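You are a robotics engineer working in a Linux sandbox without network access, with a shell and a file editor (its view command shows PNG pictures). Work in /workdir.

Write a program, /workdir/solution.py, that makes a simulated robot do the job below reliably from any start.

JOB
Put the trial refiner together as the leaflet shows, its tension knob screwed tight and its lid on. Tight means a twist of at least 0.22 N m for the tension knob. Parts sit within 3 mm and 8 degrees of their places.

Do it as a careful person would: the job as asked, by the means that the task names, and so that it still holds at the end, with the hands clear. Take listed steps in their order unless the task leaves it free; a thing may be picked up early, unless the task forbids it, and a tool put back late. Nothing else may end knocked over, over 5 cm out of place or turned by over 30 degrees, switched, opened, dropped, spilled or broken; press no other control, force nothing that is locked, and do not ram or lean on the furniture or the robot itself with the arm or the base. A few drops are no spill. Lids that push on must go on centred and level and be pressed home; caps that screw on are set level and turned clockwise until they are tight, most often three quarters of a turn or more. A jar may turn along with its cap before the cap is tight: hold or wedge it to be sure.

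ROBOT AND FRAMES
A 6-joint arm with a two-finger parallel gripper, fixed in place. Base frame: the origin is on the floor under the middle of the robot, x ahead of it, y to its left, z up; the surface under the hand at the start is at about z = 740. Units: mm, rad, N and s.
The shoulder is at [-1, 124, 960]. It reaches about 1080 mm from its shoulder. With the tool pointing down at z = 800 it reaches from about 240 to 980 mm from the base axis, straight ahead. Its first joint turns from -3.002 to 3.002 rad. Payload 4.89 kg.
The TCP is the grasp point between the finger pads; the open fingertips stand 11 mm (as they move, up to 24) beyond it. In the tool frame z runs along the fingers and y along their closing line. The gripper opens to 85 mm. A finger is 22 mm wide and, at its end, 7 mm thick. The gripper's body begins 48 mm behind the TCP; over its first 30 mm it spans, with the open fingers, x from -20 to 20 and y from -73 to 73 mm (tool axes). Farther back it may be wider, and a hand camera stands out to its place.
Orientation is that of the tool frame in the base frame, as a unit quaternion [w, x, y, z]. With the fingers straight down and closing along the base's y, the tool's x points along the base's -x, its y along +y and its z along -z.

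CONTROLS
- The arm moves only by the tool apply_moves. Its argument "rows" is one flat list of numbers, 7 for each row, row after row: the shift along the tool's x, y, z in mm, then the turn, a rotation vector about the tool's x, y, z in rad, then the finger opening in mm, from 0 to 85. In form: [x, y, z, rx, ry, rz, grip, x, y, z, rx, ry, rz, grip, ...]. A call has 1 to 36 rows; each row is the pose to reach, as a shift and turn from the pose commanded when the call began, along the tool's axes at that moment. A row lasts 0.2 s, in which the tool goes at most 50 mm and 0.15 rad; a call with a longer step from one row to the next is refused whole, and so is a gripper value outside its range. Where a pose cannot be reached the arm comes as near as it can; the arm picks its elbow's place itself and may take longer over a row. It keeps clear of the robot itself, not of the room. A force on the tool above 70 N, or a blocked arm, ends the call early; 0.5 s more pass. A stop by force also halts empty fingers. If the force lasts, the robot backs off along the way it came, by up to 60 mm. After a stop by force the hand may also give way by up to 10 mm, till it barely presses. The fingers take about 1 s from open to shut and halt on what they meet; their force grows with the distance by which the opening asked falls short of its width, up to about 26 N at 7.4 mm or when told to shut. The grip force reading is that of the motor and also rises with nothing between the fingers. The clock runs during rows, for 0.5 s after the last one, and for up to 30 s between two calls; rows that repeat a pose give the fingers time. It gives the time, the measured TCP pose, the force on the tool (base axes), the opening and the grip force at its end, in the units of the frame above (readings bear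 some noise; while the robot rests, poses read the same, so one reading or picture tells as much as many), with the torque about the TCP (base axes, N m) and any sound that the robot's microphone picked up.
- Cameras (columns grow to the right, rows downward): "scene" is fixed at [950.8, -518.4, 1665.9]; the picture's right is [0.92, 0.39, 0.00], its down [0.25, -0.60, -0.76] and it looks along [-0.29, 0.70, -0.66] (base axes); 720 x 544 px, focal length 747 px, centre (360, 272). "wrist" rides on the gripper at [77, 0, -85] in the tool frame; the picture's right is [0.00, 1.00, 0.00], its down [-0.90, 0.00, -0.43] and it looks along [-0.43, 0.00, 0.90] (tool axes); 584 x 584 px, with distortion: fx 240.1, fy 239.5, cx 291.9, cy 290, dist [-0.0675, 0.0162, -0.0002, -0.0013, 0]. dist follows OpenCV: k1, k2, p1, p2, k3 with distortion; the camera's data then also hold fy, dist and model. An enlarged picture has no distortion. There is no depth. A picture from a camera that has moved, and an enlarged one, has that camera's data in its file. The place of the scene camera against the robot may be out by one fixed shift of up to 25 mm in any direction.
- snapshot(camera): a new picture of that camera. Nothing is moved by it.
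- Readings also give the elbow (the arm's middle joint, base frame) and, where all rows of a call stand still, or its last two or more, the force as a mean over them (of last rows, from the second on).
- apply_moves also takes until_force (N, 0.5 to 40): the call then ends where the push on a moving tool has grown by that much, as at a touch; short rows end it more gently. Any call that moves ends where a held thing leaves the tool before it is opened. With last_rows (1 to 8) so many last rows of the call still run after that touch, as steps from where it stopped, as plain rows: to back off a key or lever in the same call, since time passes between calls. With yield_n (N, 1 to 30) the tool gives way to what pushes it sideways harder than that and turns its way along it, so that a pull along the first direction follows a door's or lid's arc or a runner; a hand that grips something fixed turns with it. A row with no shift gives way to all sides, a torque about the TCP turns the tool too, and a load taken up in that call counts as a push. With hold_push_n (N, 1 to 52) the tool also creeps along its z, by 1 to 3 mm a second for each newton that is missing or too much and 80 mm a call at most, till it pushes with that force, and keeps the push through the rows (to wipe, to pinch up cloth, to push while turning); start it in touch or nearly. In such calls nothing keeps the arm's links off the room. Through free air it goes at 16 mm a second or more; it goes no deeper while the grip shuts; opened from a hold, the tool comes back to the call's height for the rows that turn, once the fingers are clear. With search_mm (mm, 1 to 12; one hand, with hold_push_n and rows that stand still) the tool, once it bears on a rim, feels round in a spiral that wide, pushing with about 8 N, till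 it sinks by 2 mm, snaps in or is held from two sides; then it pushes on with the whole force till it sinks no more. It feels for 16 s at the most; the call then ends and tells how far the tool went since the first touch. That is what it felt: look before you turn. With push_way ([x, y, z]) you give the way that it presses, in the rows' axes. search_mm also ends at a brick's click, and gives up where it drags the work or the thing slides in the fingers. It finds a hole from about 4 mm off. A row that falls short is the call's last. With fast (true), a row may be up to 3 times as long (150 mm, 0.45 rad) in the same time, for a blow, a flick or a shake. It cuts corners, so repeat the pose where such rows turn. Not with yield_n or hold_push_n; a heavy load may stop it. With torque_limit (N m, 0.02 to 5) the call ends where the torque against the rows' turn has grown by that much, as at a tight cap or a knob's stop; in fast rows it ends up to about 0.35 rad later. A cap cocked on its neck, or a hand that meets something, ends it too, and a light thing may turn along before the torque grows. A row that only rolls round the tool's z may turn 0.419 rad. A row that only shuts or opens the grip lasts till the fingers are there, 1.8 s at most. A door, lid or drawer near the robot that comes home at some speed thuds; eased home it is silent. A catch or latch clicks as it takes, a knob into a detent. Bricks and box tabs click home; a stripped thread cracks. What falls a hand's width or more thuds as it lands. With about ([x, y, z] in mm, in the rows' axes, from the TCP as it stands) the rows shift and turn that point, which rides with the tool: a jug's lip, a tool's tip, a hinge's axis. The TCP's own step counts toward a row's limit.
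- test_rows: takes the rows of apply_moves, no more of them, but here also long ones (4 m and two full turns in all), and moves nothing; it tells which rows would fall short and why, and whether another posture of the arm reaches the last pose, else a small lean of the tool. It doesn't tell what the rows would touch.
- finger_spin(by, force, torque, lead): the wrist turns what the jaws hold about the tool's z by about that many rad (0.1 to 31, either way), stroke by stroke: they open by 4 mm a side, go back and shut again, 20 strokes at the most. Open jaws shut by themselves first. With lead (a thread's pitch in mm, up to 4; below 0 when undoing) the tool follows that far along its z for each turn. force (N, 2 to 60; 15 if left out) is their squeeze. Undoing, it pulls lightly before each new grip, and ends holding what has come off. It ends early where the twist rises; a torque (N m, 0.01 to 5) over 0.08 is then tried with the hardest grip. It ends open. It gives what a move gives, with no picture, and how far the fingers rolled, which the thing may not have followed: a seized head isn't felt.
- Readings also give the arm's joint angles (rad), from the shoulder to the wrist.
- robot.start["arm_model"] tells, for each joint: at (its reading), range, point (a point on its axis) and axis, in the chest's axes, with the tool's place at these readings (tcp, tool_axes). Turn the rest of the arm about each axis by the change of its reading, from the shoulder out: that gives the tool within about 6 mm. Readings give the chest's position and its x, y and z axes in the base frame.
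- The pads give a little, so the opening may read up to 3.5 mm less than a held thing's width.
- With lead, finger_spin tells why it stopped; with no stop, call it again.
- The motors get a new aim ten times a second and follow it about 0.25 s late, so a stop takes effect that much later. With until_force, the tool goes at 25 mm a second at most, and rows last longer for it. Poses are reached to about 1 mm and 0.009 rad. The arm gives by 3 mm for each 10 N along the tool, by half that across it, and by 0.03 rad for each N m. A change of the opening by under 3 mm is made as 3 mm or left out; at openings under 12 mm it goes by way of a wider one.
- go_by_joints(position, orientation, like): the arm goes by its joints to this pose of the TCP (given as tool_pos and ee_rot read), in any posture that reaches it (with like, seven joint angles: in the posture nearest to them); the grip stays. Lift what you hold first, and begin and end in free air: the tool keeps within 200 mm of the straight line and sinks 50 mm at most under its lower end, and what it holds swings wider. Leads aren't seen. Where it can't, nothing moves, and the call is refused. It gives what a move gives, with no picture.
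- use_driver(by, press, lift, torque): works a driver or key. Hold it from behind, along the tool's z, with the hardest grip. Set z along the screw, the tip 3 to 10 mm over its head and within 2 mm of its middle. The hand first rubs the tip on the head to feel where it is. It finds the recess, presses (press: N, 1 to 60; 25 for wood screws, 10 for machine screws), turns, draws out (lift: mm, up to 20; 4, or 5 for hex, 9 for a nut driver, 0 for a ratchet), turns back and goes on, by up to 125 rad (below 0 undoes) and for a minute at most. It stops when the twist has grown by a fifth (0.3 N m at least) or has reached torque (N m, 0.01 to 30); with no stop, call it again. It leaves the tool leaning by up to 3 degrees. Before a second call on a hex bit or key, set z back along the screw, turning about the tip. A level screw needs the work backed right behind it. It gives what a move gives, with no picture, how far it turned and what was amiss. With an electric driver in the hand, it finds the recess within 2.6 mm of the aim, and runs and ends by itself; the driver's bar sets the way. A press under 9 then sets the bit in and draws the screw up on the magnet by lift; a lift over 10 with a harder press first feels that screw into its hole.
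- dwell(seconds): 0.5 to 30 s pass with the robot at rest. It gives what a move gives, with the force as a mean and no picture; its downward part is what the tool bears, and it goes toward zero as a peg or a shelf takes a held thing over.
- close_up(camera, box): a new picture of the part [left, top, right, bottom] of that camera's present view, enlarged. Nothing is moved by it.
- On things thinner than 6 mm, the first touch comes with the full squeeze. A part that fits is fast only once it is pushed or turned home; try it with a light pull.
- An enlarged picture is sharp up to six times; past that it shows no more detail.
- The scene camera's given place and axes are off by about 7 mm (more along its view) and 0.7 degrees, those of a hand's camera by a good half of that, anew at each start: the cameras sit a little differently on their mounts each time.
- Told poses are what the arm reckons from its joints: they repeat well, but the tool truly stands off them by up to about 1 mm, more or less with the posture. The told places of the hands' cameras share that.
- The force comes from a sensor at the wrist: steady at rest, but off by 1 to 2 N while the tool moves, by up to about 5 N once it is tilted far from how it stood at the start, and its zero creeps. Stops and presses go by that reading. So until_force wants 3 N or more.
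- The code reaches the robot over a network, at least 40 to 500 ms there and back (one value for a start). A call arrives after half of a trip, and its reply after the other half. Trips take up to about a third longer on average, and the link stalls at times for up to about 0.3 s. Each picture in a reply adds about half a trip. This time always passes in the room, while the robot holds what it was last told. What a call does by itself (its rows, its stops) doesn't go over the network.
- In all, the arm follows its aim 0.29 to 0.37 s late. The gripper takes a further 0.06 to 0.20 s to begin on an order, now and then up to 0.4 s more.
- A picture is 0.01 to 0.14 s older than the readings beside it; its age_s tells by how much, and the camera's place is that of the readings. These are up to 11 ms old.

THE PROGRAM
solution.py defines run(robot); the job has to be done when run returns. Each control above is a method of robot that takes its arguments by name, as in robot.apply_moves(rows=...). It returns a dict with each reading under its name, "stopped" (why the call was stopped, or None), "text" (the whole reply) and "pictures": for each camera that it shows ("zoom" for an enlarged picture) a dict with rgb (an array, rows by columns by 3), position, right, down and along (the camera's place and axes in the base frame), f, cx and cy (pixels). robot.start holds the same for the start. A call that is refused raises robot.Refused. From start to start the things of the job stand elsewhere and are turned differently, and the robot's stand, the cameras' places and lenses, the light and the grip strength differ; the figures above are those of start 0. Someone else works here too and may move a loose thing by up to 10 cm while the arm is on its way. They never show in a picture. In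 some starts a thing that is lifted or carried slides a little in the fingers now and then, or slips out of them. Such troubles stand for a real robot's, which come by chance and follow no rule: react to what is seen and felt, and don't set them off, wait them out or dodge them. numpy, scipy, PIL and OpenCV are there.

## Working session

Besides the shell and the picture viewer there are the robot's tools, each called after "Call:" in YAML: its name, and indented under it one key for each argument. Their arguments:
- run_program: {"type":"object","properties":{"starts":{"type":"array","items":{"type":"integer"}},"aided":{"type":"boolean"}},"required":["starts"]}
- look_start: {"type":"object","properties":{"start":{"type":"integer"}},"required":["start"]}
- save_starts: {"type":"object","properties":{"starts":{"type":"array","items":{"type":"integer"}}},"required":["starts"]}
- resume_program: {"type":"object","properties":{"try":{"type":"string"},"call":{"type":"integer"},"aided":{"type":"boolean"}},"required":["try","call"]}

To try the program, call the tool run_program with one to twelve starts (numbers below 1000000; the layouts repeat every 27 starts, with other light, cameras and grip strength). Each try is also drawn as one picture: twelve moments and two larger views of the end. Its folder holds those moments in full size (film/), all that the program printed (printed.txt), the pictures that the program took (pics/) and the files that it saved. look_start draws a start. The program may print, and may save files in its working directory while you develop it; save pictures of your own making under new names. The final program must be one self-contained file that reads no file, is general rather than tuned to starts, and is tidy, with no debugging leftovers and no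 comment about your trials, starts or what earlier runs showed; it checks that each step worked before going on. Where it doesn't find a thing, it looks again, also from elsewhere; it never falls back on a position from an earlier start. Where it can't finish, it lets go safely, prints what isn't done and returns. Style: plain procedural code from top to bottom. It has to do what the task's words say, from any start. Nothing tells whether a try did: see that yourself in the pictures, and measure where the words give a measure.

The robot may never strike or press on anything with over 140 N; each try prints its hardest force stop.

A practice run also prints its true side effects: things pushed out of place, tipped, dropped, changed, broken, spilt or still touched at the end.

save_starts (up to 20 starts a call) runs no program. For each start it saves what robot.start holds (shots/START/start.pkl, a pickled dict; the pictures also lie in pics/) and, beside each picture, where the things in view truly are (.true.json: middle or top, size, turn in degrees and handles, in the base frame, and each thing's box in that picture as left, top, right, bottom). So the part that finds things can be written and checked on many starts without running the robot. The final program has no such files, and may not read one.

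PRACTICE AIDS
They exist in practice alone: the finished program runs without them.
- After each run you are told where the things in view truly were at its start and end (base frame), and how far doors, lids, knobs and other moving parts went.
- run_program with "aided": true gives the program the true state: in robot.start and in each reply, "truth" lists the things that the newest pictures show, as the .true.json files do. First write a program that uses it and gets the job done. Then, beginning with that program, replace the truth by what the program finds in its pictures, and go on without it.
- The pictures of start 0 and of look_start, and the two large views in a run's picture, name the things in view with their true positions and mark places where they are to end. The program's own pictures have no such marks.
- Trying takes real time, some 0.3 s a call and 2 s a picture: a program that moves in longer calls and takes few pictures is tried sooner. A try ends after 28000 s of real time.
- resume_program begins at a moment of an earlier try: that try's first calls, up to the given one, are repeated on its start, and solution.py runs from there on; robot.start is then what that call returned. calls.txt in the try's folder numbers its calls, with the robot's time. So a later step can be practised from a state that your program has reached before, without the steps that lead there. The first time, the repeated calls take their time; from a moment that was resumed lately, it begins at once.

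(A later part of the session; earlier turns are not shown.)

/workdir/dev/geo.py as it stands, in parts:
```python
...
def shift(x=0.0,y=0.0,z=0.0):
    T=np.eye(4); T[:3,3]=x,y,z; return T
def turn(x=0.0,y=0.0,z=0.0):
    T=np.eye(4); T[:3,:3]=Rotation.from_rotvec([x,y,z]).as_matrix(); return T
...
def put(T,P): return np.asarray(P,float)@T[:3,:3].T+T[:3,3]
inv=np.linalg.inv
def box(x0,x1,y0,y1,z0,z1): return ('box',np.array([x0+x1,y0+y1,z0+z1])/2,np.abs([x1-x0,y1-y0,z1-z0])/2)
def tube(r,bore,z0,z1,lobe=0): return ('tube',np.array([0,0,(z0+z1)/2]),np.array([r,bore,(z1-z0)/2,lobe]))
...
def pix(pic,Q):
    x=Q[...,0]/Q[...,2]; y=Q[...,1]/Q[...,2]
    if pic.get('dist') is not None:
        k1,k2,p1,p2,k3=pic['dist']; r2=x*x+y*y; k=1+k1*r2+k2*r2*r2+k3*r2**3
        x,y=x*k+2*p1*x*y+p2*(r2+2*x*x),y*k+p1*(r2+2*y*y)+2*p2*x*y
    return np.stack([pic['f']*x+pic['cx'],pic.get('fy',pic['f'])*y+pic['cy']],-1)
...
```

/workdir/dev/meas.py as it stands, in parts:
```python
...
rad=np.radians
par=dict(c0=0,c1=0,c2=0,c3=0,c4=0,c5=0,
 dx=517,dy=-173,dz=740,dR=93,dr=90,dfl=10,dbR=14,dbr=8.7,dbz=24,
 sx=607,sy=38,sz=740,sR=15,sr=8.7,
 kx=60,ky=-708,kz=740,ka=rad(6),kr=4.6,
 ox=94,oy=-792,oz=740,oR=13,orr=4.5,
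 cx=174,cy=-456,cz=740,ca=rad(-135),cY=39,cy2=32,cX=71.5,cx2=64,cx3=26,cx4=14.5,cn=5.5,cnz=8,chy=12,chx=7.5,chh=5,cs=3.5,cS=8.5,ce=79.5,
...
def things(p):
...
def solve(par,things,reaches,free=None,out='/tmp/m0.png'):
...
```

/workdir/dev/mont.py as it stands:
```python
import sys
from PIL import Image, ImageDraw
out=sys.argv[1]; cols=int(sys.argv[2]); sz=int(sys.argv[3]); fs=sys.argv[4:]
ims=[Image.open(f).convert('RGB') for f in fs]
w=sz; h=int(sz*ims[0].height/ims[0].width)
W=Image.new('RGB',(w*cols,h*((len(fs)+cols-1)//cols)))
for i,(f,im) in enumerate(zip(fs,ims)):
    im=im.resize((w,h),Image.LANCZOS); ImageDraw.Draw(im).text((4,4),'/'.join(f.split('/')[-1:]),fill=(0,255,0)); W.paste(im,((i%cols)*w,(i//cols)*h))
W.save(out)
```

View /tmp/m0.png

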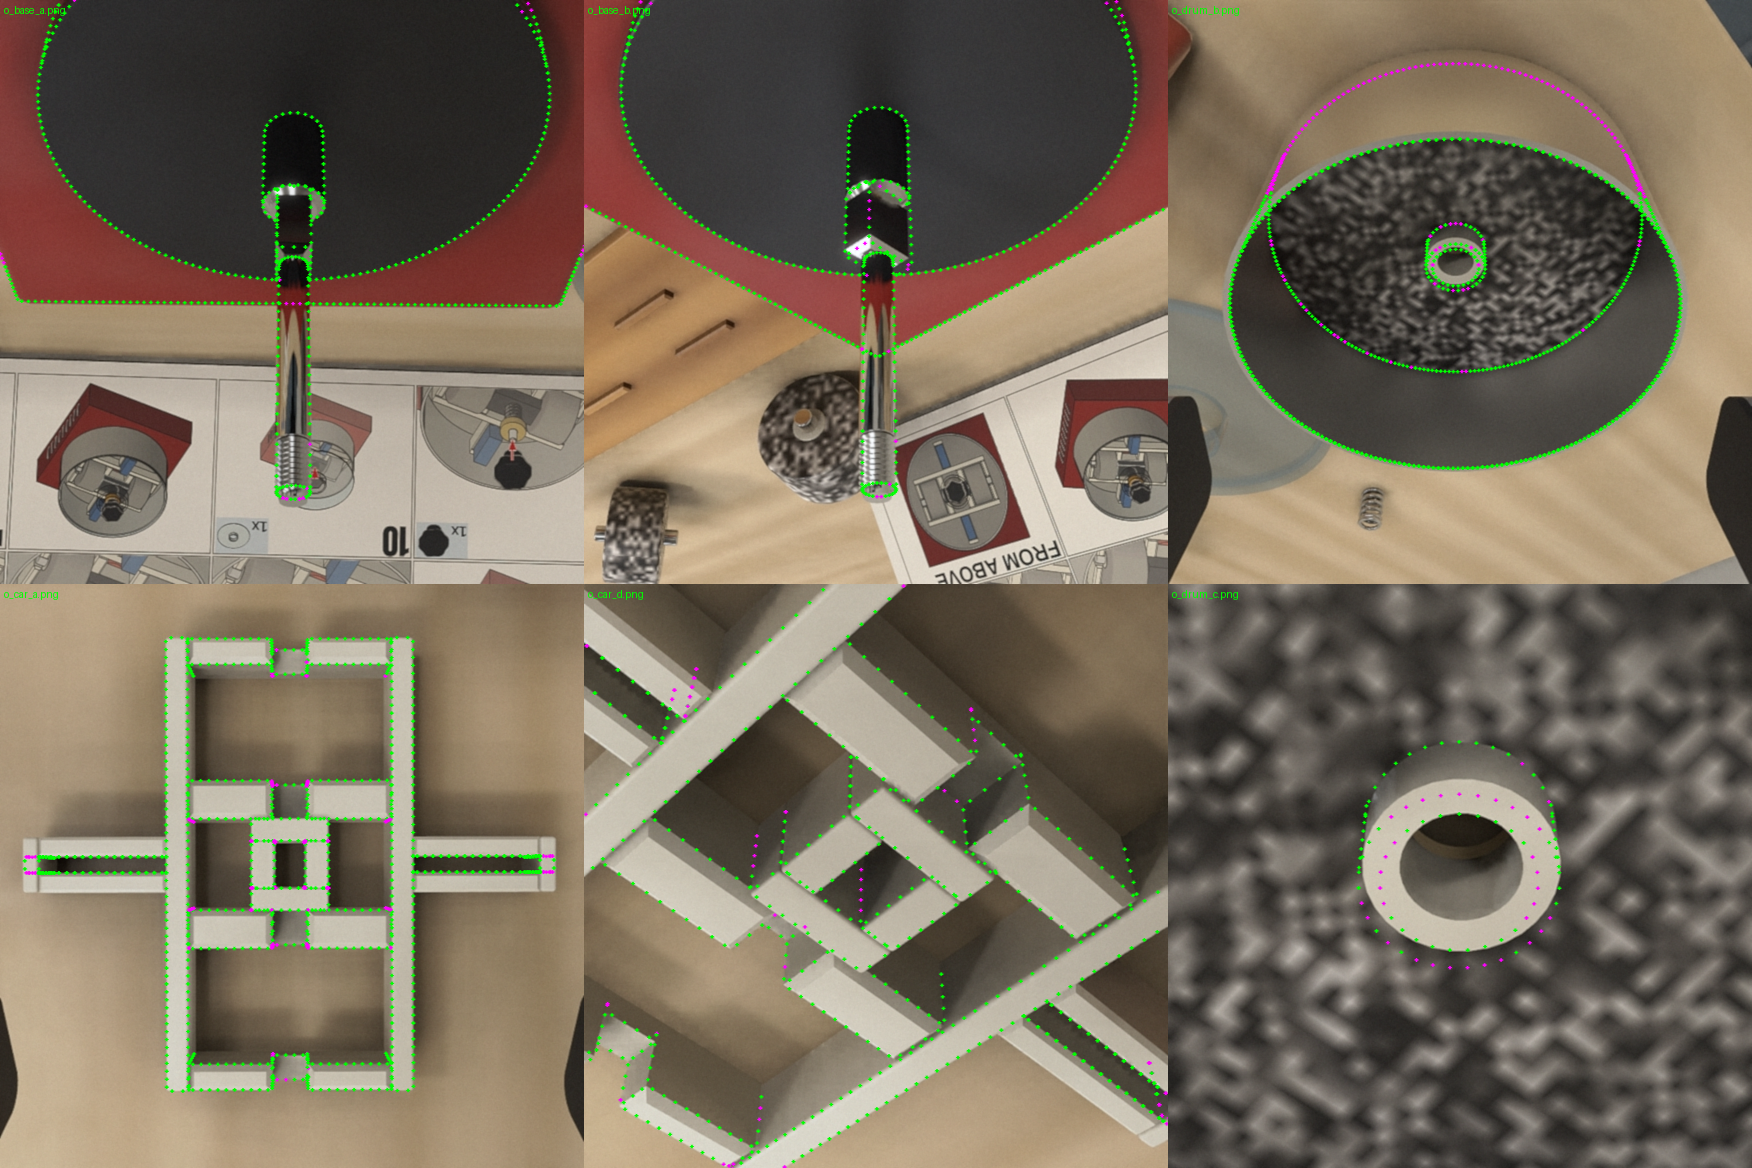

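```bash
cd /workdir; cat > dev/meas2.py <<'E'
from meas import *
par.update(pickle.load(open('/tmp/par.pkl','rb')))
par.update(dR=93,dr=90,dbr=8.7,dbz=24.5,dz=740,ox=94.3,oy=-792,oz=740,oR=13,orr=4.5,cs=2.6,cS=8.3,tz=918,rR=4)
def only(n): return lambda p:{n:things(p)[n]}
solve(par,only('drum'),(1.5,1,.7,.7),['dx','dy','dz','dR','dr','dfl','dbR','dbr','dbz'])
solve(par,only('collar'),(2,1,.7,.7),['ox','oy','oz','oR','orr'])
solve(par,only('car'),(1,.7,.7),['cs','cS','cn','cnz','cx2','cx3','cx4','cy2','chh','chx'])
par.update(wx=56,wy=-558,wz=746,wa=rad(109),wt=rad(81),wH=7,wW=18.5,wh=8,wB=2.2,wV=18.5,
  rx=269,ry=-825,rz=770,ra=rad(171),rW=18,rA=4.5,rD=8.5,rRR=30,
  nx=789,ny=-400,nz=740,na=rad(98),nR=17.3,nl=1.3,nh=16,nS=9,
  lx=647,ly=-343,lR=94,l0=745,l1=748,lB=26,lb=23,lt=768,
  px=752,py=-234,
  ax=262,ay=-672,aa=rad(-135),ah=748,s1=70,s2=118,sg=3.5,sG=9,sl=22,sh=764,r1=0,r2=-88,ry1=17,rl=20,rh=751)
def t2(p):
    g=lambda *k:[p[x] for x in k]
    bd=[box(-135,135,-55,55,740,p['ah'])]
    for s in ('s1','s2'):
        for t in (-1,1): bd.append(box(p[s]+t*p['sg'],p[s]+t*p['sG'],-p['sl'],p['sl'],p['ah'],p['sh']))
    for s in ('r1','r2'):
        for t in (-1,1): bd.append(box(p[s]-p['rl'],p[s]+p['rl'],t*p['ry1']-2,t*p['ry1']+2,p['ah'],p['rh']))
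    return {'wiper':(shift(*g('wx','wy','wz'))@turn(z=p['wa'])@turn(y=-p['wt']),[box(-p['wH'],p['wH'],-p['wW'],p['wW'],p['wh'],26),box(-p['wB'],p['wB'],-p['wV'],p['wV'],-26,p['wh'])],['wiper1_a','wiper1_b']),
     'roller':(shift(*g('rx','ry','rz'))@turn(z=p['ra'])@turn(y=np.pi/2),[tube(p['rRR'],0,-p['rW'],p['rW']),tube(p['rA'],0,-26,26),tube(p['rD'],0,-p['rW']-.1,p['rW']+.1)],['roller1_b','roller1_c']),
     'knob':(shift(*g('nx','ny','nz'))@turn(z=p['na']),[tube(p['nR'],0,p['nh'],30,p['nl']),tube(p['nS'],0,0,p['nh'])],['knob_a','knob_b']),
     'lid':(shift(p['lx'],p['ly'],0),[tube(p['lR'],p['lb'],p['l0'],p['l1']),tube(p['lB'],p['lb'],p['l1'],p['lt'])],['lid_a','lid_b']),
     'board':(shift(p['ax'],p['ay'],0)@turn(z=p['aa']),bd,['board_a','board_b','wiper0_b'])}
def o2(n): return lambda p:{n:t2(p)[n]}
solve(par,o2('wiper'),(3,2,1,1),['wx','wy','wz','wa','wH','wW','wh','wV','wB'])
solve(par,o2('roller'),(3,2,1,1),['rx','ry','rz','ra','rW','rA','rD','rRR'])
solve(par,o2('knob'),(3,2,1,1),['nx','ny','nz','na','nR','nl','nh','nS'])
solve(par,o2('lid'),(2,1.5,1,1),['lx','ly','lR','lB','lb','lt'])
solve(par,o2('board'),(3,2,1.5,1,1),['ax','ay','aa','ah','s1','s2','sg','sG','sl','sh','r1','r2','ry1','rl'])
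pickle.dump(par,open('/tmp/par2.pkl','wb'))
E
cd /workdir; time PYTHONPATH=dev python3 dev/meas2.py; python3 dev/mont.py /tmp/m0.png 4 440 /tmp/o_{wiper1_a,wiper1_b,roller1_b,roller1_c,knob_b,lid_b,board_a,wiper0_b}.png
```

```text
Traceback (most recent call last):
  File "/workdir/dev/meas2.py", line 1, in <module>
    from meas import *
  File "/workdir/dev/meas.py", line 2, in <module>
    from geo import *
  File "/workdir/dev/geo.py", line 1, in <module>
    import numpy as np, cv2
ModuleNotFoundError: No module named 'cv2'

real	0m0.086s
user	0m0.113s
sys	0m0.016s
Traceback (most recent call last):
  File "/workdir/dev/mont.py", line 4, in <module>
    ims=[Image.open(f).convert('RGB') for f in fs]
         ~~~~~~~~~~^^^
FileNotFoundError: [Errno 2] No such file or directory: '/tmp/o_wiper1_a.png'
```

View /tmp/m0.png

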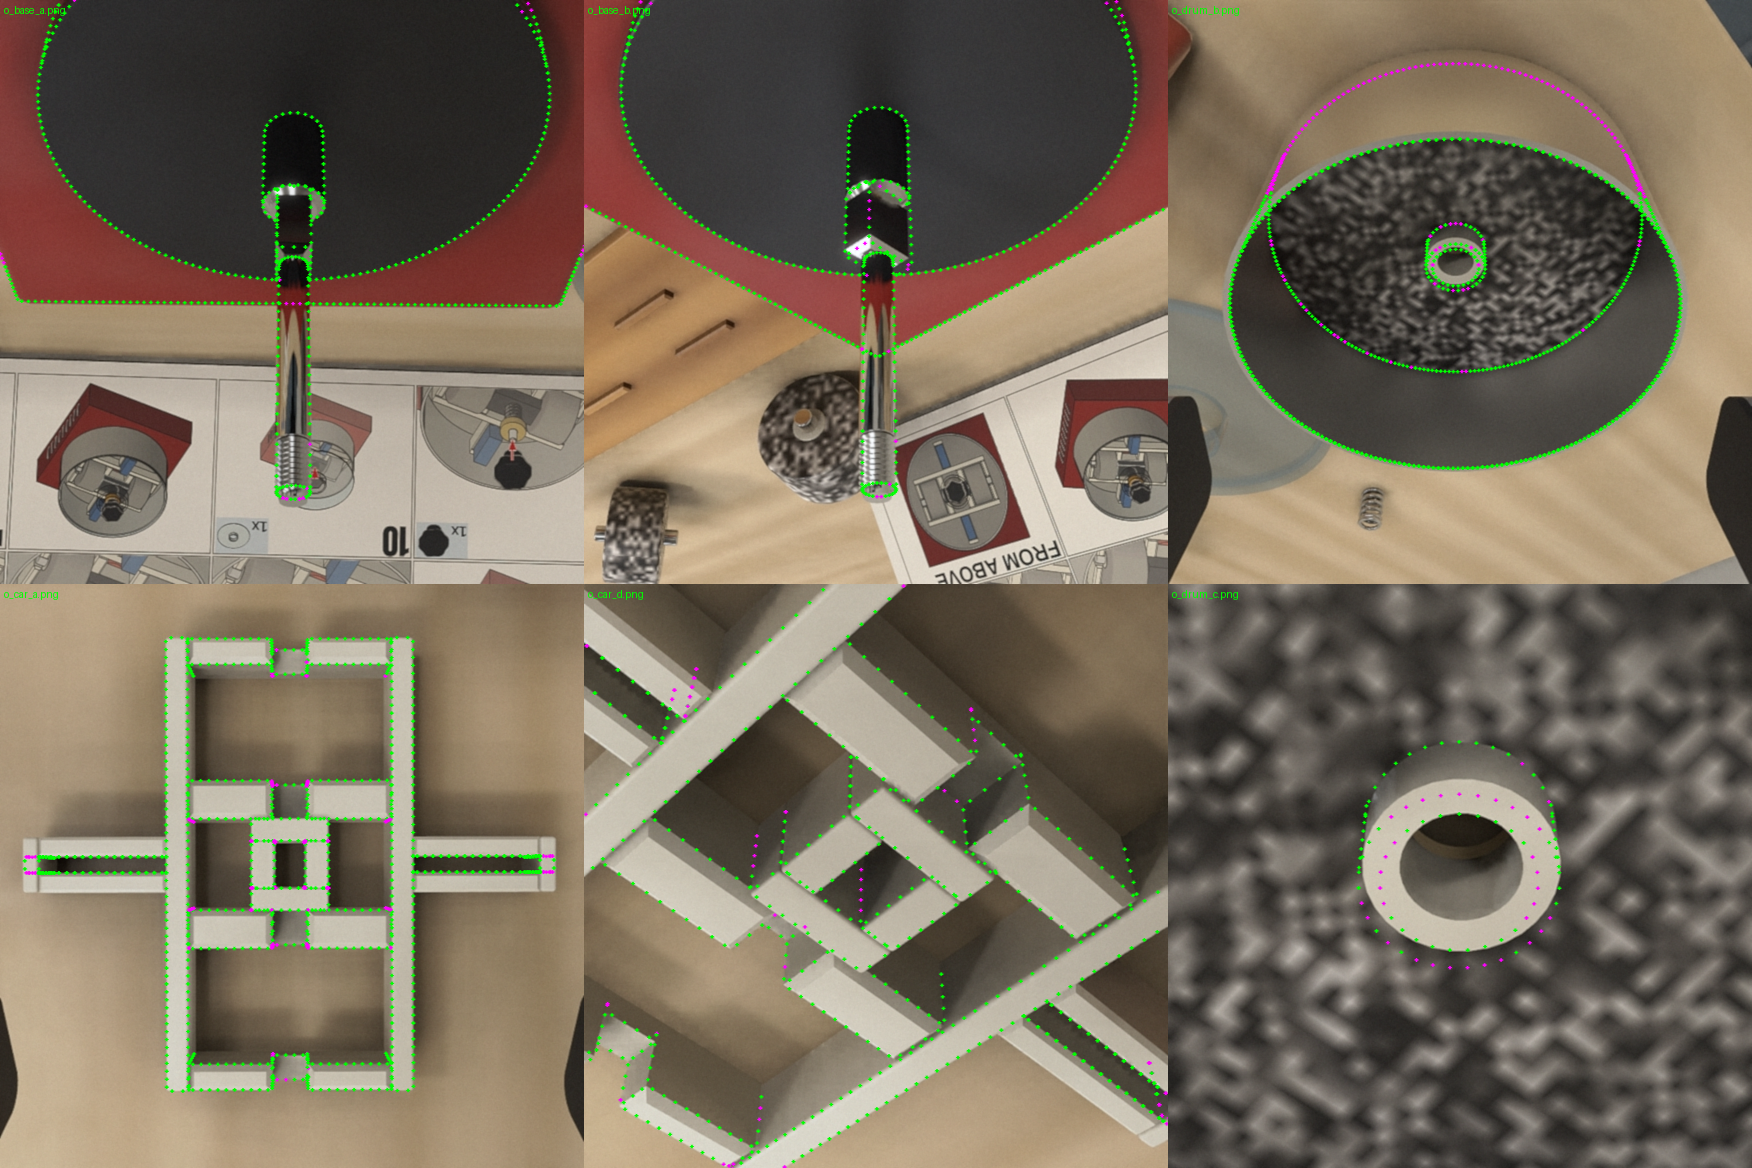

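```bash
cd /workdir; time python3 dev/meas2.py && python3 dev/mont.py /tmp/m2.png 4 400 /tmp/o_{wiper1_a,wiper1_b,roller1_b,roller1_c,knob_b,lid_b,board_a,wiper0_b}.png
```

```text
drum_a 0.06; drum_b 0.1; drum_c 0.23; 
{'dx': 517.75, 'dy': -173.19, 'dz': 740.76, 'dR': 93.34, 'dr': 90.63, 'dfl': 10.02, 'dbR': 14.25, 'dbr': 8.51, 'dbz': 21.91}
collar0_a 0.26; collar0_b 0.05; 
{'ox': 93.82, 'oy': -792.5, 'oz': 740.24, 'oR': 13.08, 'orr': 4.54}
car_a 0.08; car_a2 0.08; car_b 0.12; car_c 0.15; car_d 0.08; 
{'cs': 2.53, 'cS': 8.84, 'cn': 5.78, 'cnz': 6.2, 'cx2': 63.74, 'cx3': 26.76, 'cx4': 14.56, 'cy2': 32.38, 'chh': 4.92, 'chx': 7.56}
wiper1_a 0.16; wiper1_b 0.11; 
{'wx': 56.27, 'wy': -557.67, 'wz': 746.31, 'wa': 1.9, 'wH': 11.33, 'wW': 16.91, 'wh': 10.5, 'wV': 18.7, 'wB': 1.77}
roller1_b 0.22; roller1_c 0.18; 
{'rx': 270.11, 'ry': -825.34, 'rz': 770.51, 'ra': 2.99, 'rW': 16.63, 'rA': 4.81, 'rD': 8.77, 'rRR': 29.7}
knob_a 0.03; knob_b 0.09; 
{'nx': 789.64, 'ny': -400.42, 'nz': 739.48, 'na': 1.7, 'nR': 17.76, 'nl': -1.13, 'nh': 18.65, 'nS': 9.0}
lid_a 0.05; lid_b 0.38; 
{'lx': 648.03, 'ly': -343.11, 'lR': 95.23, 'lB': 27.14, 'lb': 23.6, 'lt': 768.35}
board_a 0.29; board_b 0.2; wiper0_b 0.08; 
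{'ax': 261.9, 'ay': -671.81, 'aa': -2.36, 'ah': 748.13, 's1': 70.23, 's2': 115.35, 'sg': 2.53, 'sG': 7.5, 'sl': 22.11, 'sh': 763.53, 'r1': -4.7, 'r2': -90.37, 'ry1': 17.8, 'rl': 19.69}
real	0m13.771s
user	0m18.925s
sys	0m0.108s
```

View /tmp/m2.png

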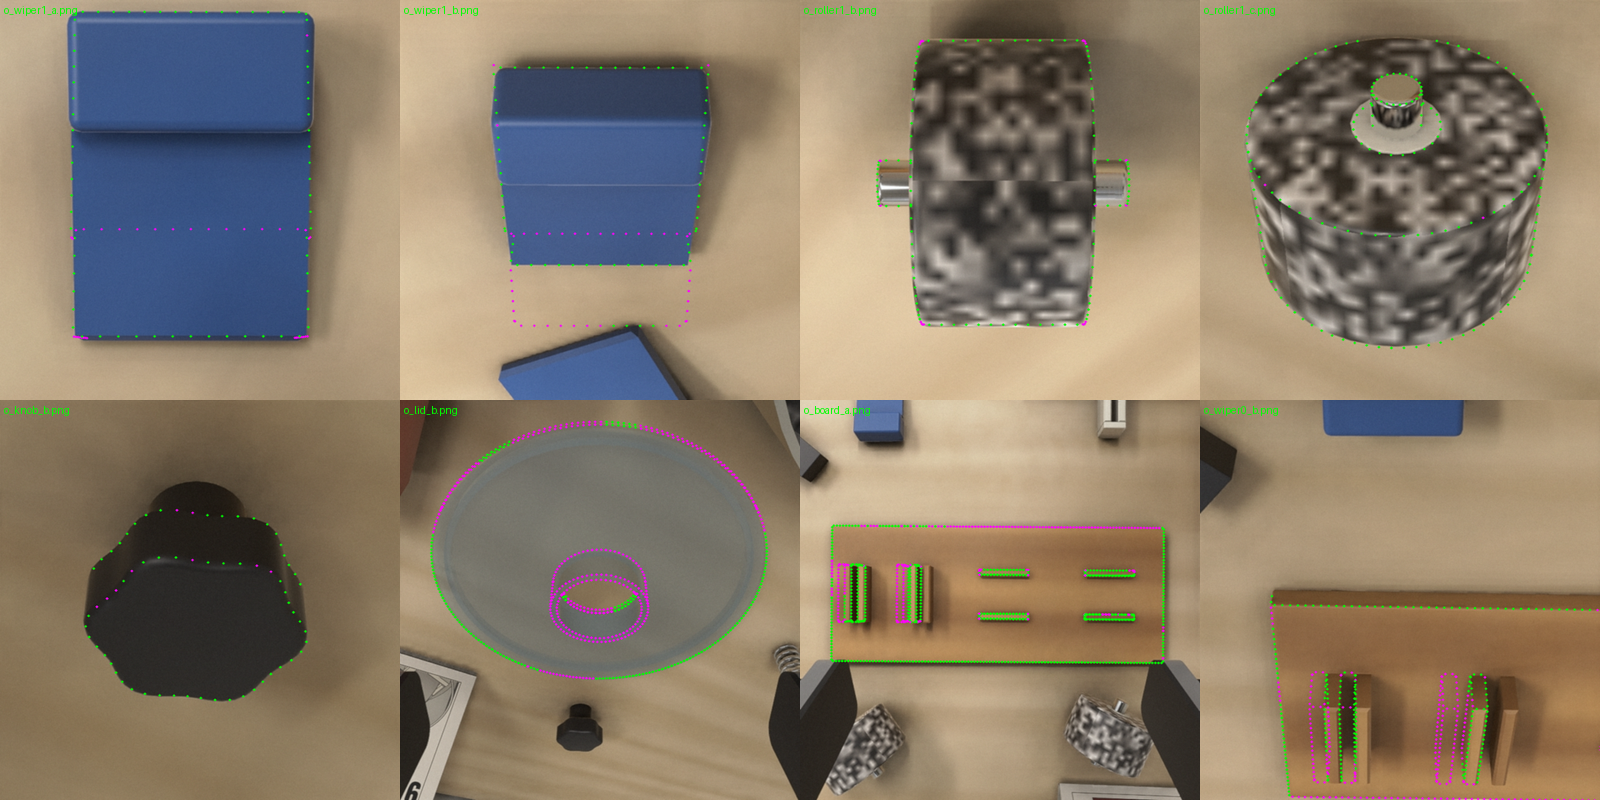

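```bash
cd /workdir; sed -i "s/turn(y=-p\['wt'\])/turn(y=p['wt'])/; s/s1=70,s2=118,sg=3.5,sG=9/s1=60,s2=110,sg=2.8,sG=7.8/; s/r1=0,r2=-88,ry1=17/r1=-5,r2=-90,ry1=17.8/; s/wa=rad(109)/wa=rad(109+180)/" dev/meas2.py
sed -i "s/^solve(par,o2('wiper').*/solve(par,o2('wiper'),(2,1,1,.7),['wx','wy','wz','wa','wt','wh','wB'])/" dev/meas2.py
python3 dev/meas2.py | tail -10 | sed -n '1,2p;9,10p';  python3 dev/mont.py /tmp/m2.png 4 400 /tmp/o_{wiper1_a,wiper1_b,board_b,wiper0_b}.png
```

```text
wiper1_a 0.04; wiper1_b 0.11; 
{'wx': 57.18, 'wy': -560.31, 'wz': 734.28, 'wa': 5.04, 'wt': 1.36, 'wh': 15.04, 'wB': 15.61}
board_a 0.26; board_b 0.17; wiper0_b 0.09; 
{'ax': 261.9, 'ay': -671.8, 'aa': -2.36, 'ah': 748.18, 's1': 60.09, 's2': 110.23, 'sg': 2.61, 'sG': 7.71, 'sl': 22.01, 'sh': 763.63, 'r1': -4.69, 'r2': -90.36, 'ry1': 17.8, 'rl': 19.69}
```

View /tmp/m2.png

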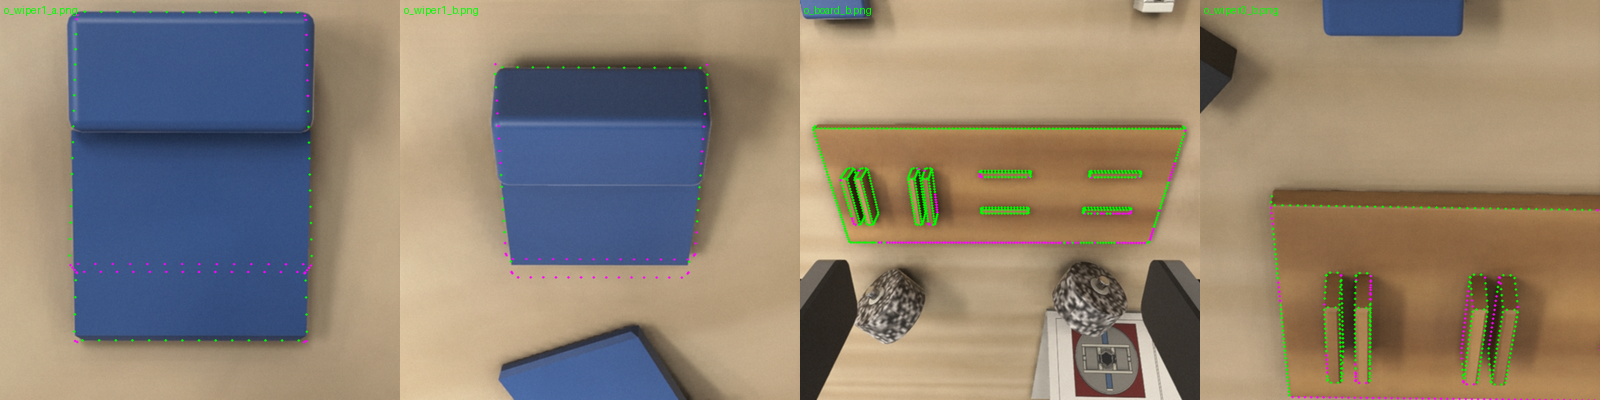

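```bash
cd /workdir
cat > dev/lib1.py <<'E'
import pickle
S={}
def frame(r):
    w,x,y,z=r['ee_rot']; T=shift(*r['tool_pos']); T[:3,:3]=Rotation.from_quat([x,y,z,w]).as_matrix(); return T
def note(r): S['r']=r; S['T']=frame(r); return r
def init(robot,g=85):
    S['robot']=robot; note(robot.start); S['g']=g; S['cmd']=S['T'].copy()
DOWN=turn(y=np.pi)
def tip(g): return np.sqrt(57**2-(g/2-5)**2)-32.3
def at(p,yaw,lean=0): return shift(*p)@turn(z=yaw)@turn(y=-lean)@DOWN
def go(T=None,g=None,step=45,hold=0,say='',**kw):
    if g is not None: S['g']=g
    T=S['cmd'] if T is None else T
    D=inv(S['cmd'])@T; v=np.r_[D[:3,3],Rotation.from_matrix(D[:3,:3]).as_rotvec()]
    n=max(1,int(np.ceil(max(np.linalg.norm(v[:3])/step,np.linalg.norm(v[3:])/0.14)))); n=min(n,36-hold)
    rows=[[*(v*min(k,n)/n),S['g']] for k in range(1,n+1+hold)]
    r=note(S['robot'].apply_moves(rows=[float(x) for w in rows for x in w],**kw))
    S['cmd']=S['T'].copy() if r['stopped'] or 'hold_push_n' in kw or 'yield_n' in kw else T.copy()
    if say or r['stopped']:
        extra=[l for l in r['text'].split('\n') if l.split(':')[0] not in ('clock','tool_pos','ee_rot','ft_force','torque','grip_width','finger_force','joint angles','elbow','chest position','chest axes',"joints allow a turn about the tool's z of")]
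        print(say,'off',np.round(S['T'][:3,3]-T[:3,3],1),'z',S['T'][2,3],'F',r['ft_force'],r['torque'],'g',r['grip_width'],r['finger_force'],extra)
    return r
def up(d,**k): return go(shift(z=d)@S['cmd'],**k)
def travel(T,z=980,**k):
    a=S['cmd'].copy(); a[2,3]=max(z,a[2,3]); go(a); b=T.copy(); b[2,3]=max(z,b[2,3]); go(b,**k)
def shot(name,h=49,u=292,v=290,cam='wrist'):
    r=S['robot'].close_up(camera=cam,box=[int(u-h),int(v-h),int(u+h),int(v+h)]); p=r['pictures']['zoom']; p['T']=S['T']; p['g']=S['r']['grip_width']
    pickle.dump(p,open(name+'.pkl','wb')); cv2.imwrite(name+'.png',p['rgb'][:,:,::-1]); return r
def tell(r,*names):
    for t in r.get('truth') or []:
        if any(n in t['name'] for n in names): print('   truth',t['name'],t['centre'],t['yaw'],t['tilt'])
def side(name,P,h=45):
    sc=S['robot'].start['pictures'].get('scene') or S['robot'].snapshot(camera='scene')['pictures']['scene']
    u,v=pix(sc,put(inv(told(sc)),P)); return shot(name,h,u,v,'scene')
B=shift(419.5,-414.5,0)@turn(z=np.radians(-44.7)); BY=np.radians(-44.7)
E
cat > dev/e5.py <<'E'
def run(robot):
    init(robot)
    D=np.array([517.75,-173.2,0]); yaw=-0.4
    off=put(turn(z=yaw),[0,-91.7,0])
    G=at(D+off+[0,0,816-34+24.5],yaw)
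    travel(G,g=24); up(-130); go(G,step=15,say='at drum')
    go(g=0,hold=5,say='grip')
    up(10,step=4,hold=3,say='lift10'); tell(side('d1',[*D[:2],790],70),'drum')
    up(185,step=30,hold=3,say='lift'); tell(side('d2',[*D[:2],970],70),'drum')
    shot('d2w',220)
    T=at(B[:3,3]+off+[0,0,S['cmd'][2,3]],yaw); go(T,step=30,hold=3,say='over')
    r=shot('d3w',220); tell(r,'drum')
    up(-50,step=10,until_force=8,say='down50'); tell(side('d4',[419,-414,900],70),'drum')
    up(-85,step=10,until_force=12,say='down'); tell(side('d5',[419,-414,870],70),'drum')
    go(g=24,hold=4,say='open'); up(120); tell(side('d6',[419,-414,870],70),'drum')
E
cat dev/geo.py dev/lib1.py dev/e5.py > solution.py
```

```text
(no output)
```

Call:
run_program:
  starts: [1]
  aided: true

```text
start 1: the program ran to its end; ended at 27 s after 19 calls; force stops 0; side effects: none; picture: runs/009_start1/film.png
truly, at the start (base frame, mm): trial refiner base middle [418.0, -414.0, 829.0], turned -44.0 degrees; refiner drum middle [517.0, -173.0, 778.0], turned -130.0 degrees; spindle seal middle [607.0, 38.0, 743.0], turned -89.0 degrees; stone carrier middle [174.0, -456.0, 749.0], turned -135.0 degrees; granite roller middle [393.0, -685.0, 770.0], turned 111.0 degrees; drum wiper middle [86.0, -633.0, 746.0], turned -44.0 degrees; granite roller middle [269.0, -825.0, 770.0], turned 171.0 degrees; drum wiper middle [56.0, -558.0, 746.0], turned 109.0 degrees; pressure block middle [60.0, -708.0, 747.0], turned 6.0 degrees; tension spring middle [752.0, -234.0, 753.0], turned -94.0 degrees; spring collar middle [94.0, -792.0, 744.0], turned 24.0 degrees; drum lid middle [647.0, -343.0, 754.0], turned -135.0 degrees; tension knob middle [789.0, -400.0, 755.0], turned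 98.0 degrees; leaflet middle [626.0, -671.0, 873.0], turned -137.0 degrees
truly, at the end (base frame, mm): trial refiner base middle [418.0, -414.0, 829.0], turned -44.0 degrees; refiner drum middle [419.0, -414.0, 848.0], turned -129.0 degrees; stone carrier middle [174.0, -456.0, 749.0], turned -135.0 degrees; granite roller middle [393.0, -685.0, 770.0], turned 111.0 degrees; drum wiper middle [86.0, -633.0, 746.0], turned -44.0 degrees; granite roller middle [269.0, -825.0, 770.0], turned 171.0 degrees; drum wiper middle [56.0, -558.0, 746.0], turned 109.0 degrees; pressure block middle [60.0, -708.0, 747.0], turned 6.0 degrees; tension spring middle [752.0, -234.0, 753.0], turned -94.0 degrees; spring collar middle [94.0, -792.0, 744.0], turned 24.0 degrees; drum lid middle [647.0, -343.0, 754.0], turned -135.0 degrees; draining board middle [262.0, -672.0, 752.0], turned -135.0 degrees; leaflet middle [626.0, -671.0, 873.0], turned -137.0 degrees
at drum off [-0.5 -0.1  0.2] z 806.7 F [0.2, -0.2, 0.4] [0.02, 0.06, 0.03] g 23.7 0.1 []
grip off [-0.4  0.4  0.1] z 806.6 F [0.4, -0.2, 0.4] [0.04, 0.14, 0.06] g 4.0 32.5 ['mean force: [0.26, 0.06, 0.3]']
lift10 off [ 0.2  0.5 -1.9] z 814.6 F [0.0, -0.1, -7.3] [-0.55, 0.23, 0.0] g 4.0 32.7 ['mean force: [-0.02, -0.25, -7.02]']
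   truth refiner drum [517.0, -174.0, 783.0] -130.0 2
   truth drum wiper [86.0, -633.0, 746.0] -44.0 81
   truth drum wiper [56.0, -558.0, 746.0] 109.0 81
   truth drum lid [647.0, -343.0, 754.0] -135.0 0
lift off [-0.2 -0.5  0.4] z 1001.9 F [0.6, -0.1, -7.3] [-0.55, 0.33, 0.01] g 4.0 33.2 ['mean force: [-0.01, 0.18, -6.72]']
   truth refiner drum [517.0, -175.0, 972.0] -130.0 1
   truth drum wiper [86.0, -633.0, 746.0] -44.0 81
   truth drum wiper [56.0, -558.0, 746.0] 109.0 81
   truth drum lid [647.0, -343.0, 754.0] -135.0 0
over off [ 0.2 -0.1  0.3] z 1001.8 F [0.0, 0.0, -7.5] [-0.56, 0.25, 0.01] g 4.0 33.4 ['mean force: [-0.06, -0.54, -7.09]']
   truth refiner drum [419.0, -415.0, 971.0] -130.0 1
   truth drum wiper [86.0, -633.0, 746.0] -44.0 81
   truth drum wiper [56.0, -558.0, 746.0] 109.0 81
   truth drum lid [647.0, -343.0, 754.0] -135.0 0
down50 off [-0.3 -0.3  0.4] z 951.9 F [0.3, -0.2, -6.9] [-0.54, 0.3, 0.01] g 4.0 33.0 []
   truth refiner drum [419.0, -416.0, 922.0] -130.0 1
   truth drum wiper [86.0, -633.0, 746.0] -44.0 81
   truth drum wiper [56.0, -558.0, 746.0] 109.0 81
   truth drum lid [647.0, -343.0, 754.0] -135.0 0
down off [ 0.   0.3 10.3] z 876.8 F [0.2, 1.0, -6.2] [-0.33, 0.22, 0.04] g 4.0 33.1 ["stopped in row 9: the force on the tool changed by as much as was asked; the commanded pose now lies on the row's line, as far along as the tool got"]
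   truth refiner drum [419.0, -414.0, 848.0] -129.0 0
   truth drum wiper [86.0, -633.0, 746.0] -44.0 81
   truth drum wiper [56.0, -558.0, 746.0] 109.0 81
   truth drum lid [647.0, -343.0, 754.0] -135.0 0
open off [ 0.2 -0.3 -0.3] z 876.5 F [0.6, -0.6, -0.1] [0.08, 0.1, 0.02] g 24.1 0.1 ['mean force: [0.26, -0.19, -0.87]']
   truth refiner drum [419.0, -414.0, 848.0] -129.0 0
   truth drum wiper [86.0, -633.0, 746.0] -44.0 81
   truth drum wiper [56.0, -558.0, 746.0] 109.0 81
   truth drum lid [647.0, -343.0, 754.0] -135.0 0
```

```bash
cd /workdir; sed -i "s/if any(n in t\['name'\] for n in names)/if t['name'].split()[-1] in names/" dev/lib1.py
cat > dev/e6.py <<'E'
def run(robot):
    init(robot,24)
    yaw=-0.4
    P=np.array([608.1,37.5,741.5+tip(30)])
    G=at(P,yaw); travel(G,g=44); go(shift(z=25)@G); go(G,step=10,say='at seal')
    for g in (31,28,25): go(g=g,hold=4,say=f'grip{g}'); 
    shot('s0',60,292,375)
    up(30,hold=2,say='lift'); tell(shot('s1',60,292,375),'seal')
    T=at([*B[:2,3],925+tip(30)],yaw); travel(T,990); go(T,step=20,say='over'); tell(shot('s2',60,292,375),'seal')
    T=at([*B[:2,3],873],yaw); go(T,step=6,until_force=5,say='down'); tell(shot('s3',60,292,375),'seal')
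    go(g=40,hold=4,say='open'); tell(shot('s4',60,292,355),'seal')
    up(70); tell(shot('s5',60,292,310),'seal')
    C=shift(174.3,-456.1,740)@turn(z=-2.36)
    G=at([*C[:2,3],758-7+tip(24)],-2.36); travel(G,990,g=36); go(shift(z=25)@G); go(G,step=10,say='at carrier')
    go(g=0,hold=5,say='grip'); up(30,hold=2,say='lift'); tell(shot('c1',120,292,375),'carrier')
    T=at([*B[:2,3],918+5+11+tip(24)],BY); travel(T,1000); go(T,step=20,say='over'); tell(shot('c2',120,292,375),'carrier')
    T=at([*B[:2,3],873],BY); go(T,step=6,until_force=6,say='down'); tell(shot('c3',120,292,375),'carrier','seal')
    go(g=34,hold=4,say='open'); up(80); tell(shot('c4',120,292,310),'carrier','seal')
E
cat dev/geo.py dev/lib1.py dev/e6.py > solution.py
```

```text
(no output)
```

Call:
resume_program:
  try: "009_start1"
  call: 19
  aided: true

```text
start 1: the program ran to its end; ended at 81 s after 36 calls; force stops 0; side effects: none; picture: runs/010_start1/film.png
truly, at the start (base frame, mm): trial refiner base middle [418.0, -414.0, 829.0], turned -44.0 degrees; refiner drum middle [517.0, -173.0, 778.0], turned -130.0 degrees; spindle seal middle [607.0, 38.0, 743.0], turned -89.0 degrees; stone carrier middle [174.0, -456.0, 749.0], turned -135.0 degrees; granite roller middle [393.0, -685.0, 770.0], turned 111.0 degrees; drum wiper middle [86.0, -633.0, 746.0], turned -44.0 degrees; granite roller middle [269.0, -825.0, 770.0], turned 171.0 degrees; drum wiper middle [56.0, -558.0, 746.0], turned 109.0 degrees; pressure block middle [60.0, -708.0, 747.0], turned 6.0 degrees; tension spring middle [752.0, -234.0, 753.0], turned -94.0 degrees; spring collar middle [94.0, -792.0, 744.0], turned 24.0 degrees; drum lid middle [647.0, -343.0, 754.0], turned -135.0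 degrees; tension knob middle [789.0, -400.0, 755.0], turned 98.0 degrees; leaflet middle [626.0, -671.0, 873.0], turned -137.0 degrees
truly, at the end (base frame, mm): trial refiner base middle [418.0, -414.0, 829.0], turned -44.0 degrees; refiner drum middle [419.0, -414.0, 848.0], turned -129.0 degrees; spindle seal middle [419.0, -414.0, 836.0], turned -92.0 degrees; stone carrier middle [419.0, -413.0, 848.0], turned -44.0 degrees; granite roller middle [393.0, -685.0, 770.0], turned 111.0 degrees; drum wiper middle [86.0, -633.0, 746.0], turned -44.0 degrees; granite roller middle [269.0, -825.0, 770.0], turned 171.0 degrees; drum wiper middle [56.0, -558.0, 746.0], turned 109.0 degrees; pressure block middle [60.0, -708.0, 747.0], turned 6.0 degrees; tension spring middle [752.0, -234.0, 753.0], turned -94.0 degrees; spring collar middle [94.0, -792.0, 744.0], turned 24.0 degrees; drum lid middle [647.0, -343.0, 754.0], turned -135.0 degrees; tension knob middle [789.0, -400.0, 755.0], turned 98.0 degrees; leaflet middle [626.0, -671.0, 873.0], turned -137.0 degrees; draining board middle [262.0, -672.0, 752.0], turned -135.0 degrees
at seal off [ 0.1 -0.2  0.3] z 765.6 F [0.9, -0.5, 0.2] [0.06, 0.13, 0.02] g 43.9 0.1 []
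grip31 off [ 0.  -0.2  0.2] z 765.5 F [0.7, -0.2, 0.1] [0.03, 0.1, 0.02] g 30.8 0.0 ['mean force: [0.76, -0.26, -0.02]']
grip28 off [ 0.  -0.2  0.2] z 765.5 F [0.7, -0.4, -0.1] [0.05, 0.11, 0.02] g 27.9 0.0 ['mean force: [0.77, -0.24, 0.0]']
grip25 off [ 0.  -0.2  0.3] z 765.6 F [0.7, -0.2, 0.0] [0.03, 0.11, 0.02] g 27.9 20.2 ['mean force: [0.74, -0.24, 0.07]']
lift off [-0.3 -0.2  0.4] z 795.7 F [0.1, -0.2, -0.1] [0.03, 0.03, 0.0] g 27.9 20.3 ['mean force: [-0.06, -0.02, 0.11]']
   truth spindle seal [607.0, 38.0, 773.0] -89.0 0
over off [-0.2 -0.8 -0.1] z 948.7 F [0.5, 0.1, -0.1] [0.0, 0.06, 0.02] g 27.9 19.7 []
   truth spindle seal [418.0, -415.0, 926.0] -89.0 0
down off [ 0.2 -0.9  5.1] z 878.1 F [0.5, 0.0, 0.1] [0.03, 0.07, 0.02] g 27.9 20.4 ["stopped in row 13: the force on the tool changed by as much as was asked; the commanded pose now lies on the row's line, as far along as the tool got"]
   truth spindle seal [418.0, -415.0, 856.0] -89.0 3
open off [0.  0.1 0.2] z 878.3 F [0.5, -0.1, 0.4] [0.03, 0.07, 0.01] g 40.0 0.0 ['mean force: [0.51, -0.02, 0.46]']
   truth spindle seal [419.0, -414.0, 836.0] -92.0 1
   truth spindle seal [419.0, -414.0, 836.0] -92.0 1
at carrier off [0.5 0.4 1.1] z 776.4 F [0.5, -0.3, -0.1] [0.03, 0.08, 0.03] g 36.0 0.1 []
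grip off [0.6 0.4 1.1] z 776.4 F [0.7, -0.6, -0.2] [0.0, 0.12, 0.03] g 24.1 36.0 ['mean force: [0.59, -0.35, 0.36]']
lift off [-0.1  0.5  0.5] z 805.8 F [0.2, -0.3, -1.3] [0.04, 0.02, 0.0] g 24.1 35.2 ['mean force: [0.11, 0.31, -1.22]']
   truth stone carrier [174.0, -456.0, 779.0] -135.0 0
over off [0.1 0.3 0.3] z 958.6 F [0.4, -0.6, -1.4] [0.08, 0.06, 0.02] g 24.1 36.2 []
   truth stone carrier [420.0, -415.0, 931.0] -45.0 0
down off [-0.7  1.2 16.1] z 889.1 F [-1.3, 0.9, -1.9] [0.15, 0.16, 0.02] g 24.1 35.5 ["stopped in row 14: the force on the tool changed by as much as was asked; the commanded pose now lies on the row's line, as far along as the tool got"]
   truth spindle seal [419.0, -414.0, 836.0] -92.0 1
   truth stone carrier [419.0, -414.0, 862.0] -45.0 0
open off [ 1.2 -0.7  1.2] z 890.3 F [0.2, -0.6, -0.1] [0.1, 0.03, 0.01] g 34.1 0.1 ['mean force: [-0.28, -0.18, -0.38]']
   truth spindle seal [419.0, -414.0, 836.0] -92.0 3
   truth stone carrier [419.0, -413.0, 848.0] -44.0 3
```

```bash
cd /workdir; R=runs/010_start1; python3 dev/mont.py /tmp/m0.png 4 400 $R/{s1,s2,s3,s5,c1,c2,c3,c4}.png
```

```text
(no output)
```

View /tmp/m0.png

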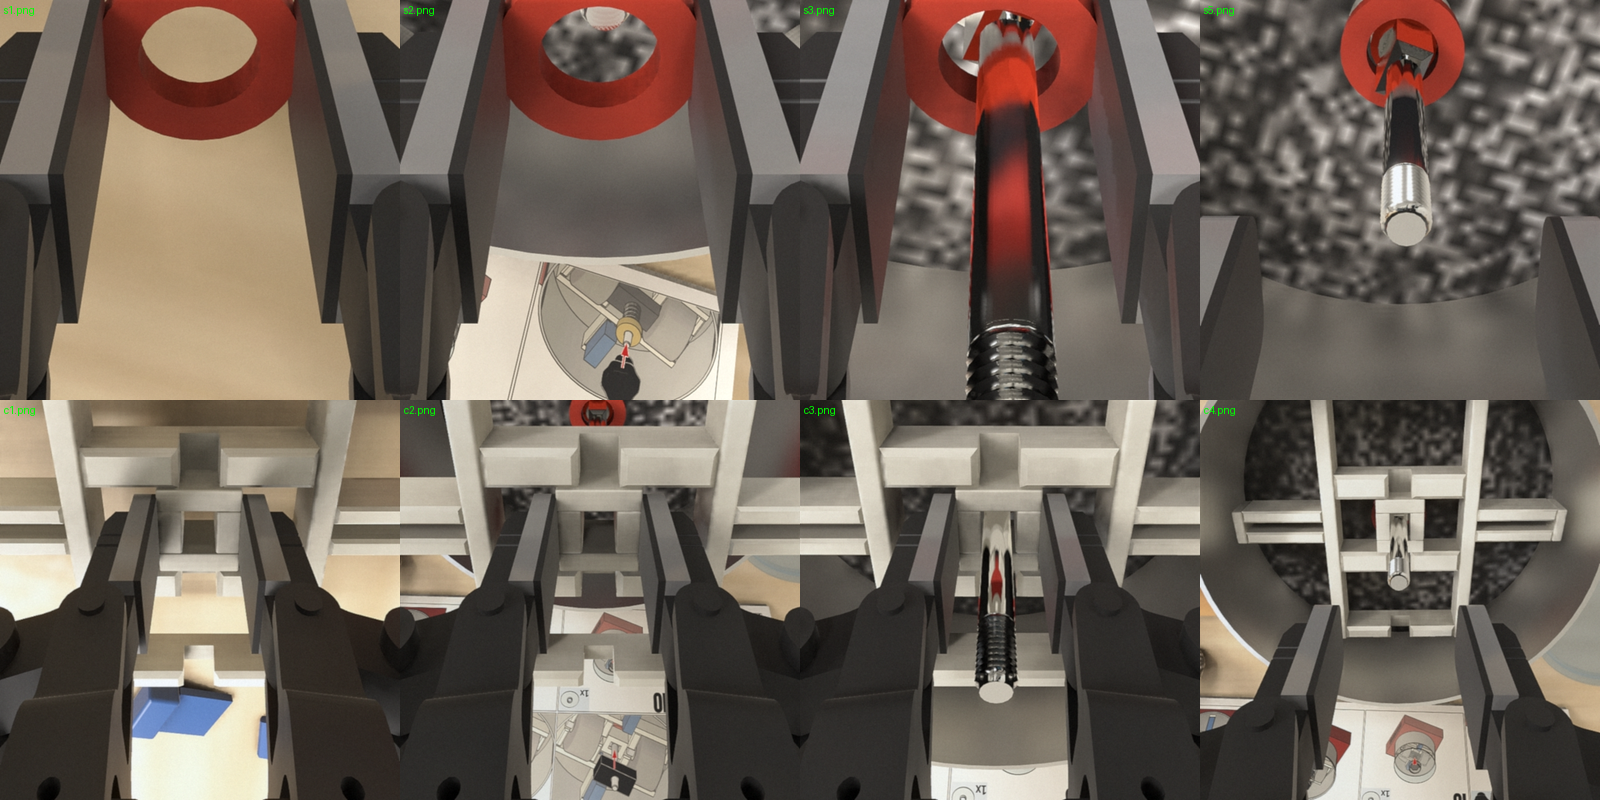

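```bash
cd /workdir; tail -22 runs/010_start1/calls.txt | tr '\n' ';'
cat > dev/e7.py <<'E'
def run(robot):
    init(robot,34)
    tell(shot('a0',100,292,310),'carrier','seal')
    note(robot.dwell(seconds=3)); tell(shot('a1',100,292,310),'carrier','seal')
    G=at([*B[:2,3],857+tip(12)+8],BY); go(g=12,hold=4); go(G,step=20,say='above')
    go(shift(z=-14)@G,step=2,until_force=4,say='touch'); tell(shot('a2',100,292,330),'carrier','seal')
    for f in (10,20,30,45):
        go(hold=8,hold_push_n=f,say=f'push{f}'); tell(shot(f'a{f}',100,292,330),'carrier','seal')
    up(70,step=20); tell(shot('a3',100,292,310),'carrier','seal')
E
cat dev/geo.py dev/lib1.py dev/e7.py > solution.py
```

```text
34 51.9 s apply_moves;35 52.0 s close_up;36 54.0 s apply_moves;37 54.1 s close_up;38 55.3 s apply_moves;39 55.4 s close_up;40 56.4 s apply_moves;41 60.1 s apply_moves;42 61.9 s apply_moves;43 63.2 s apply_moves;44 65.6 s apply_moves;45 66.9 s apply_moves;46 67.0 s close_up;47 68.8 s apply_moves;48 71.9 s apply_moves;49 73.3 s apply_moves;50 73.4 s close_up;51 77.3 s apply_moves;52 77.4 s close_up;53 79.4 s apply_moves;54 80.5 s apply_moves;55 80.6 s close_up;
```

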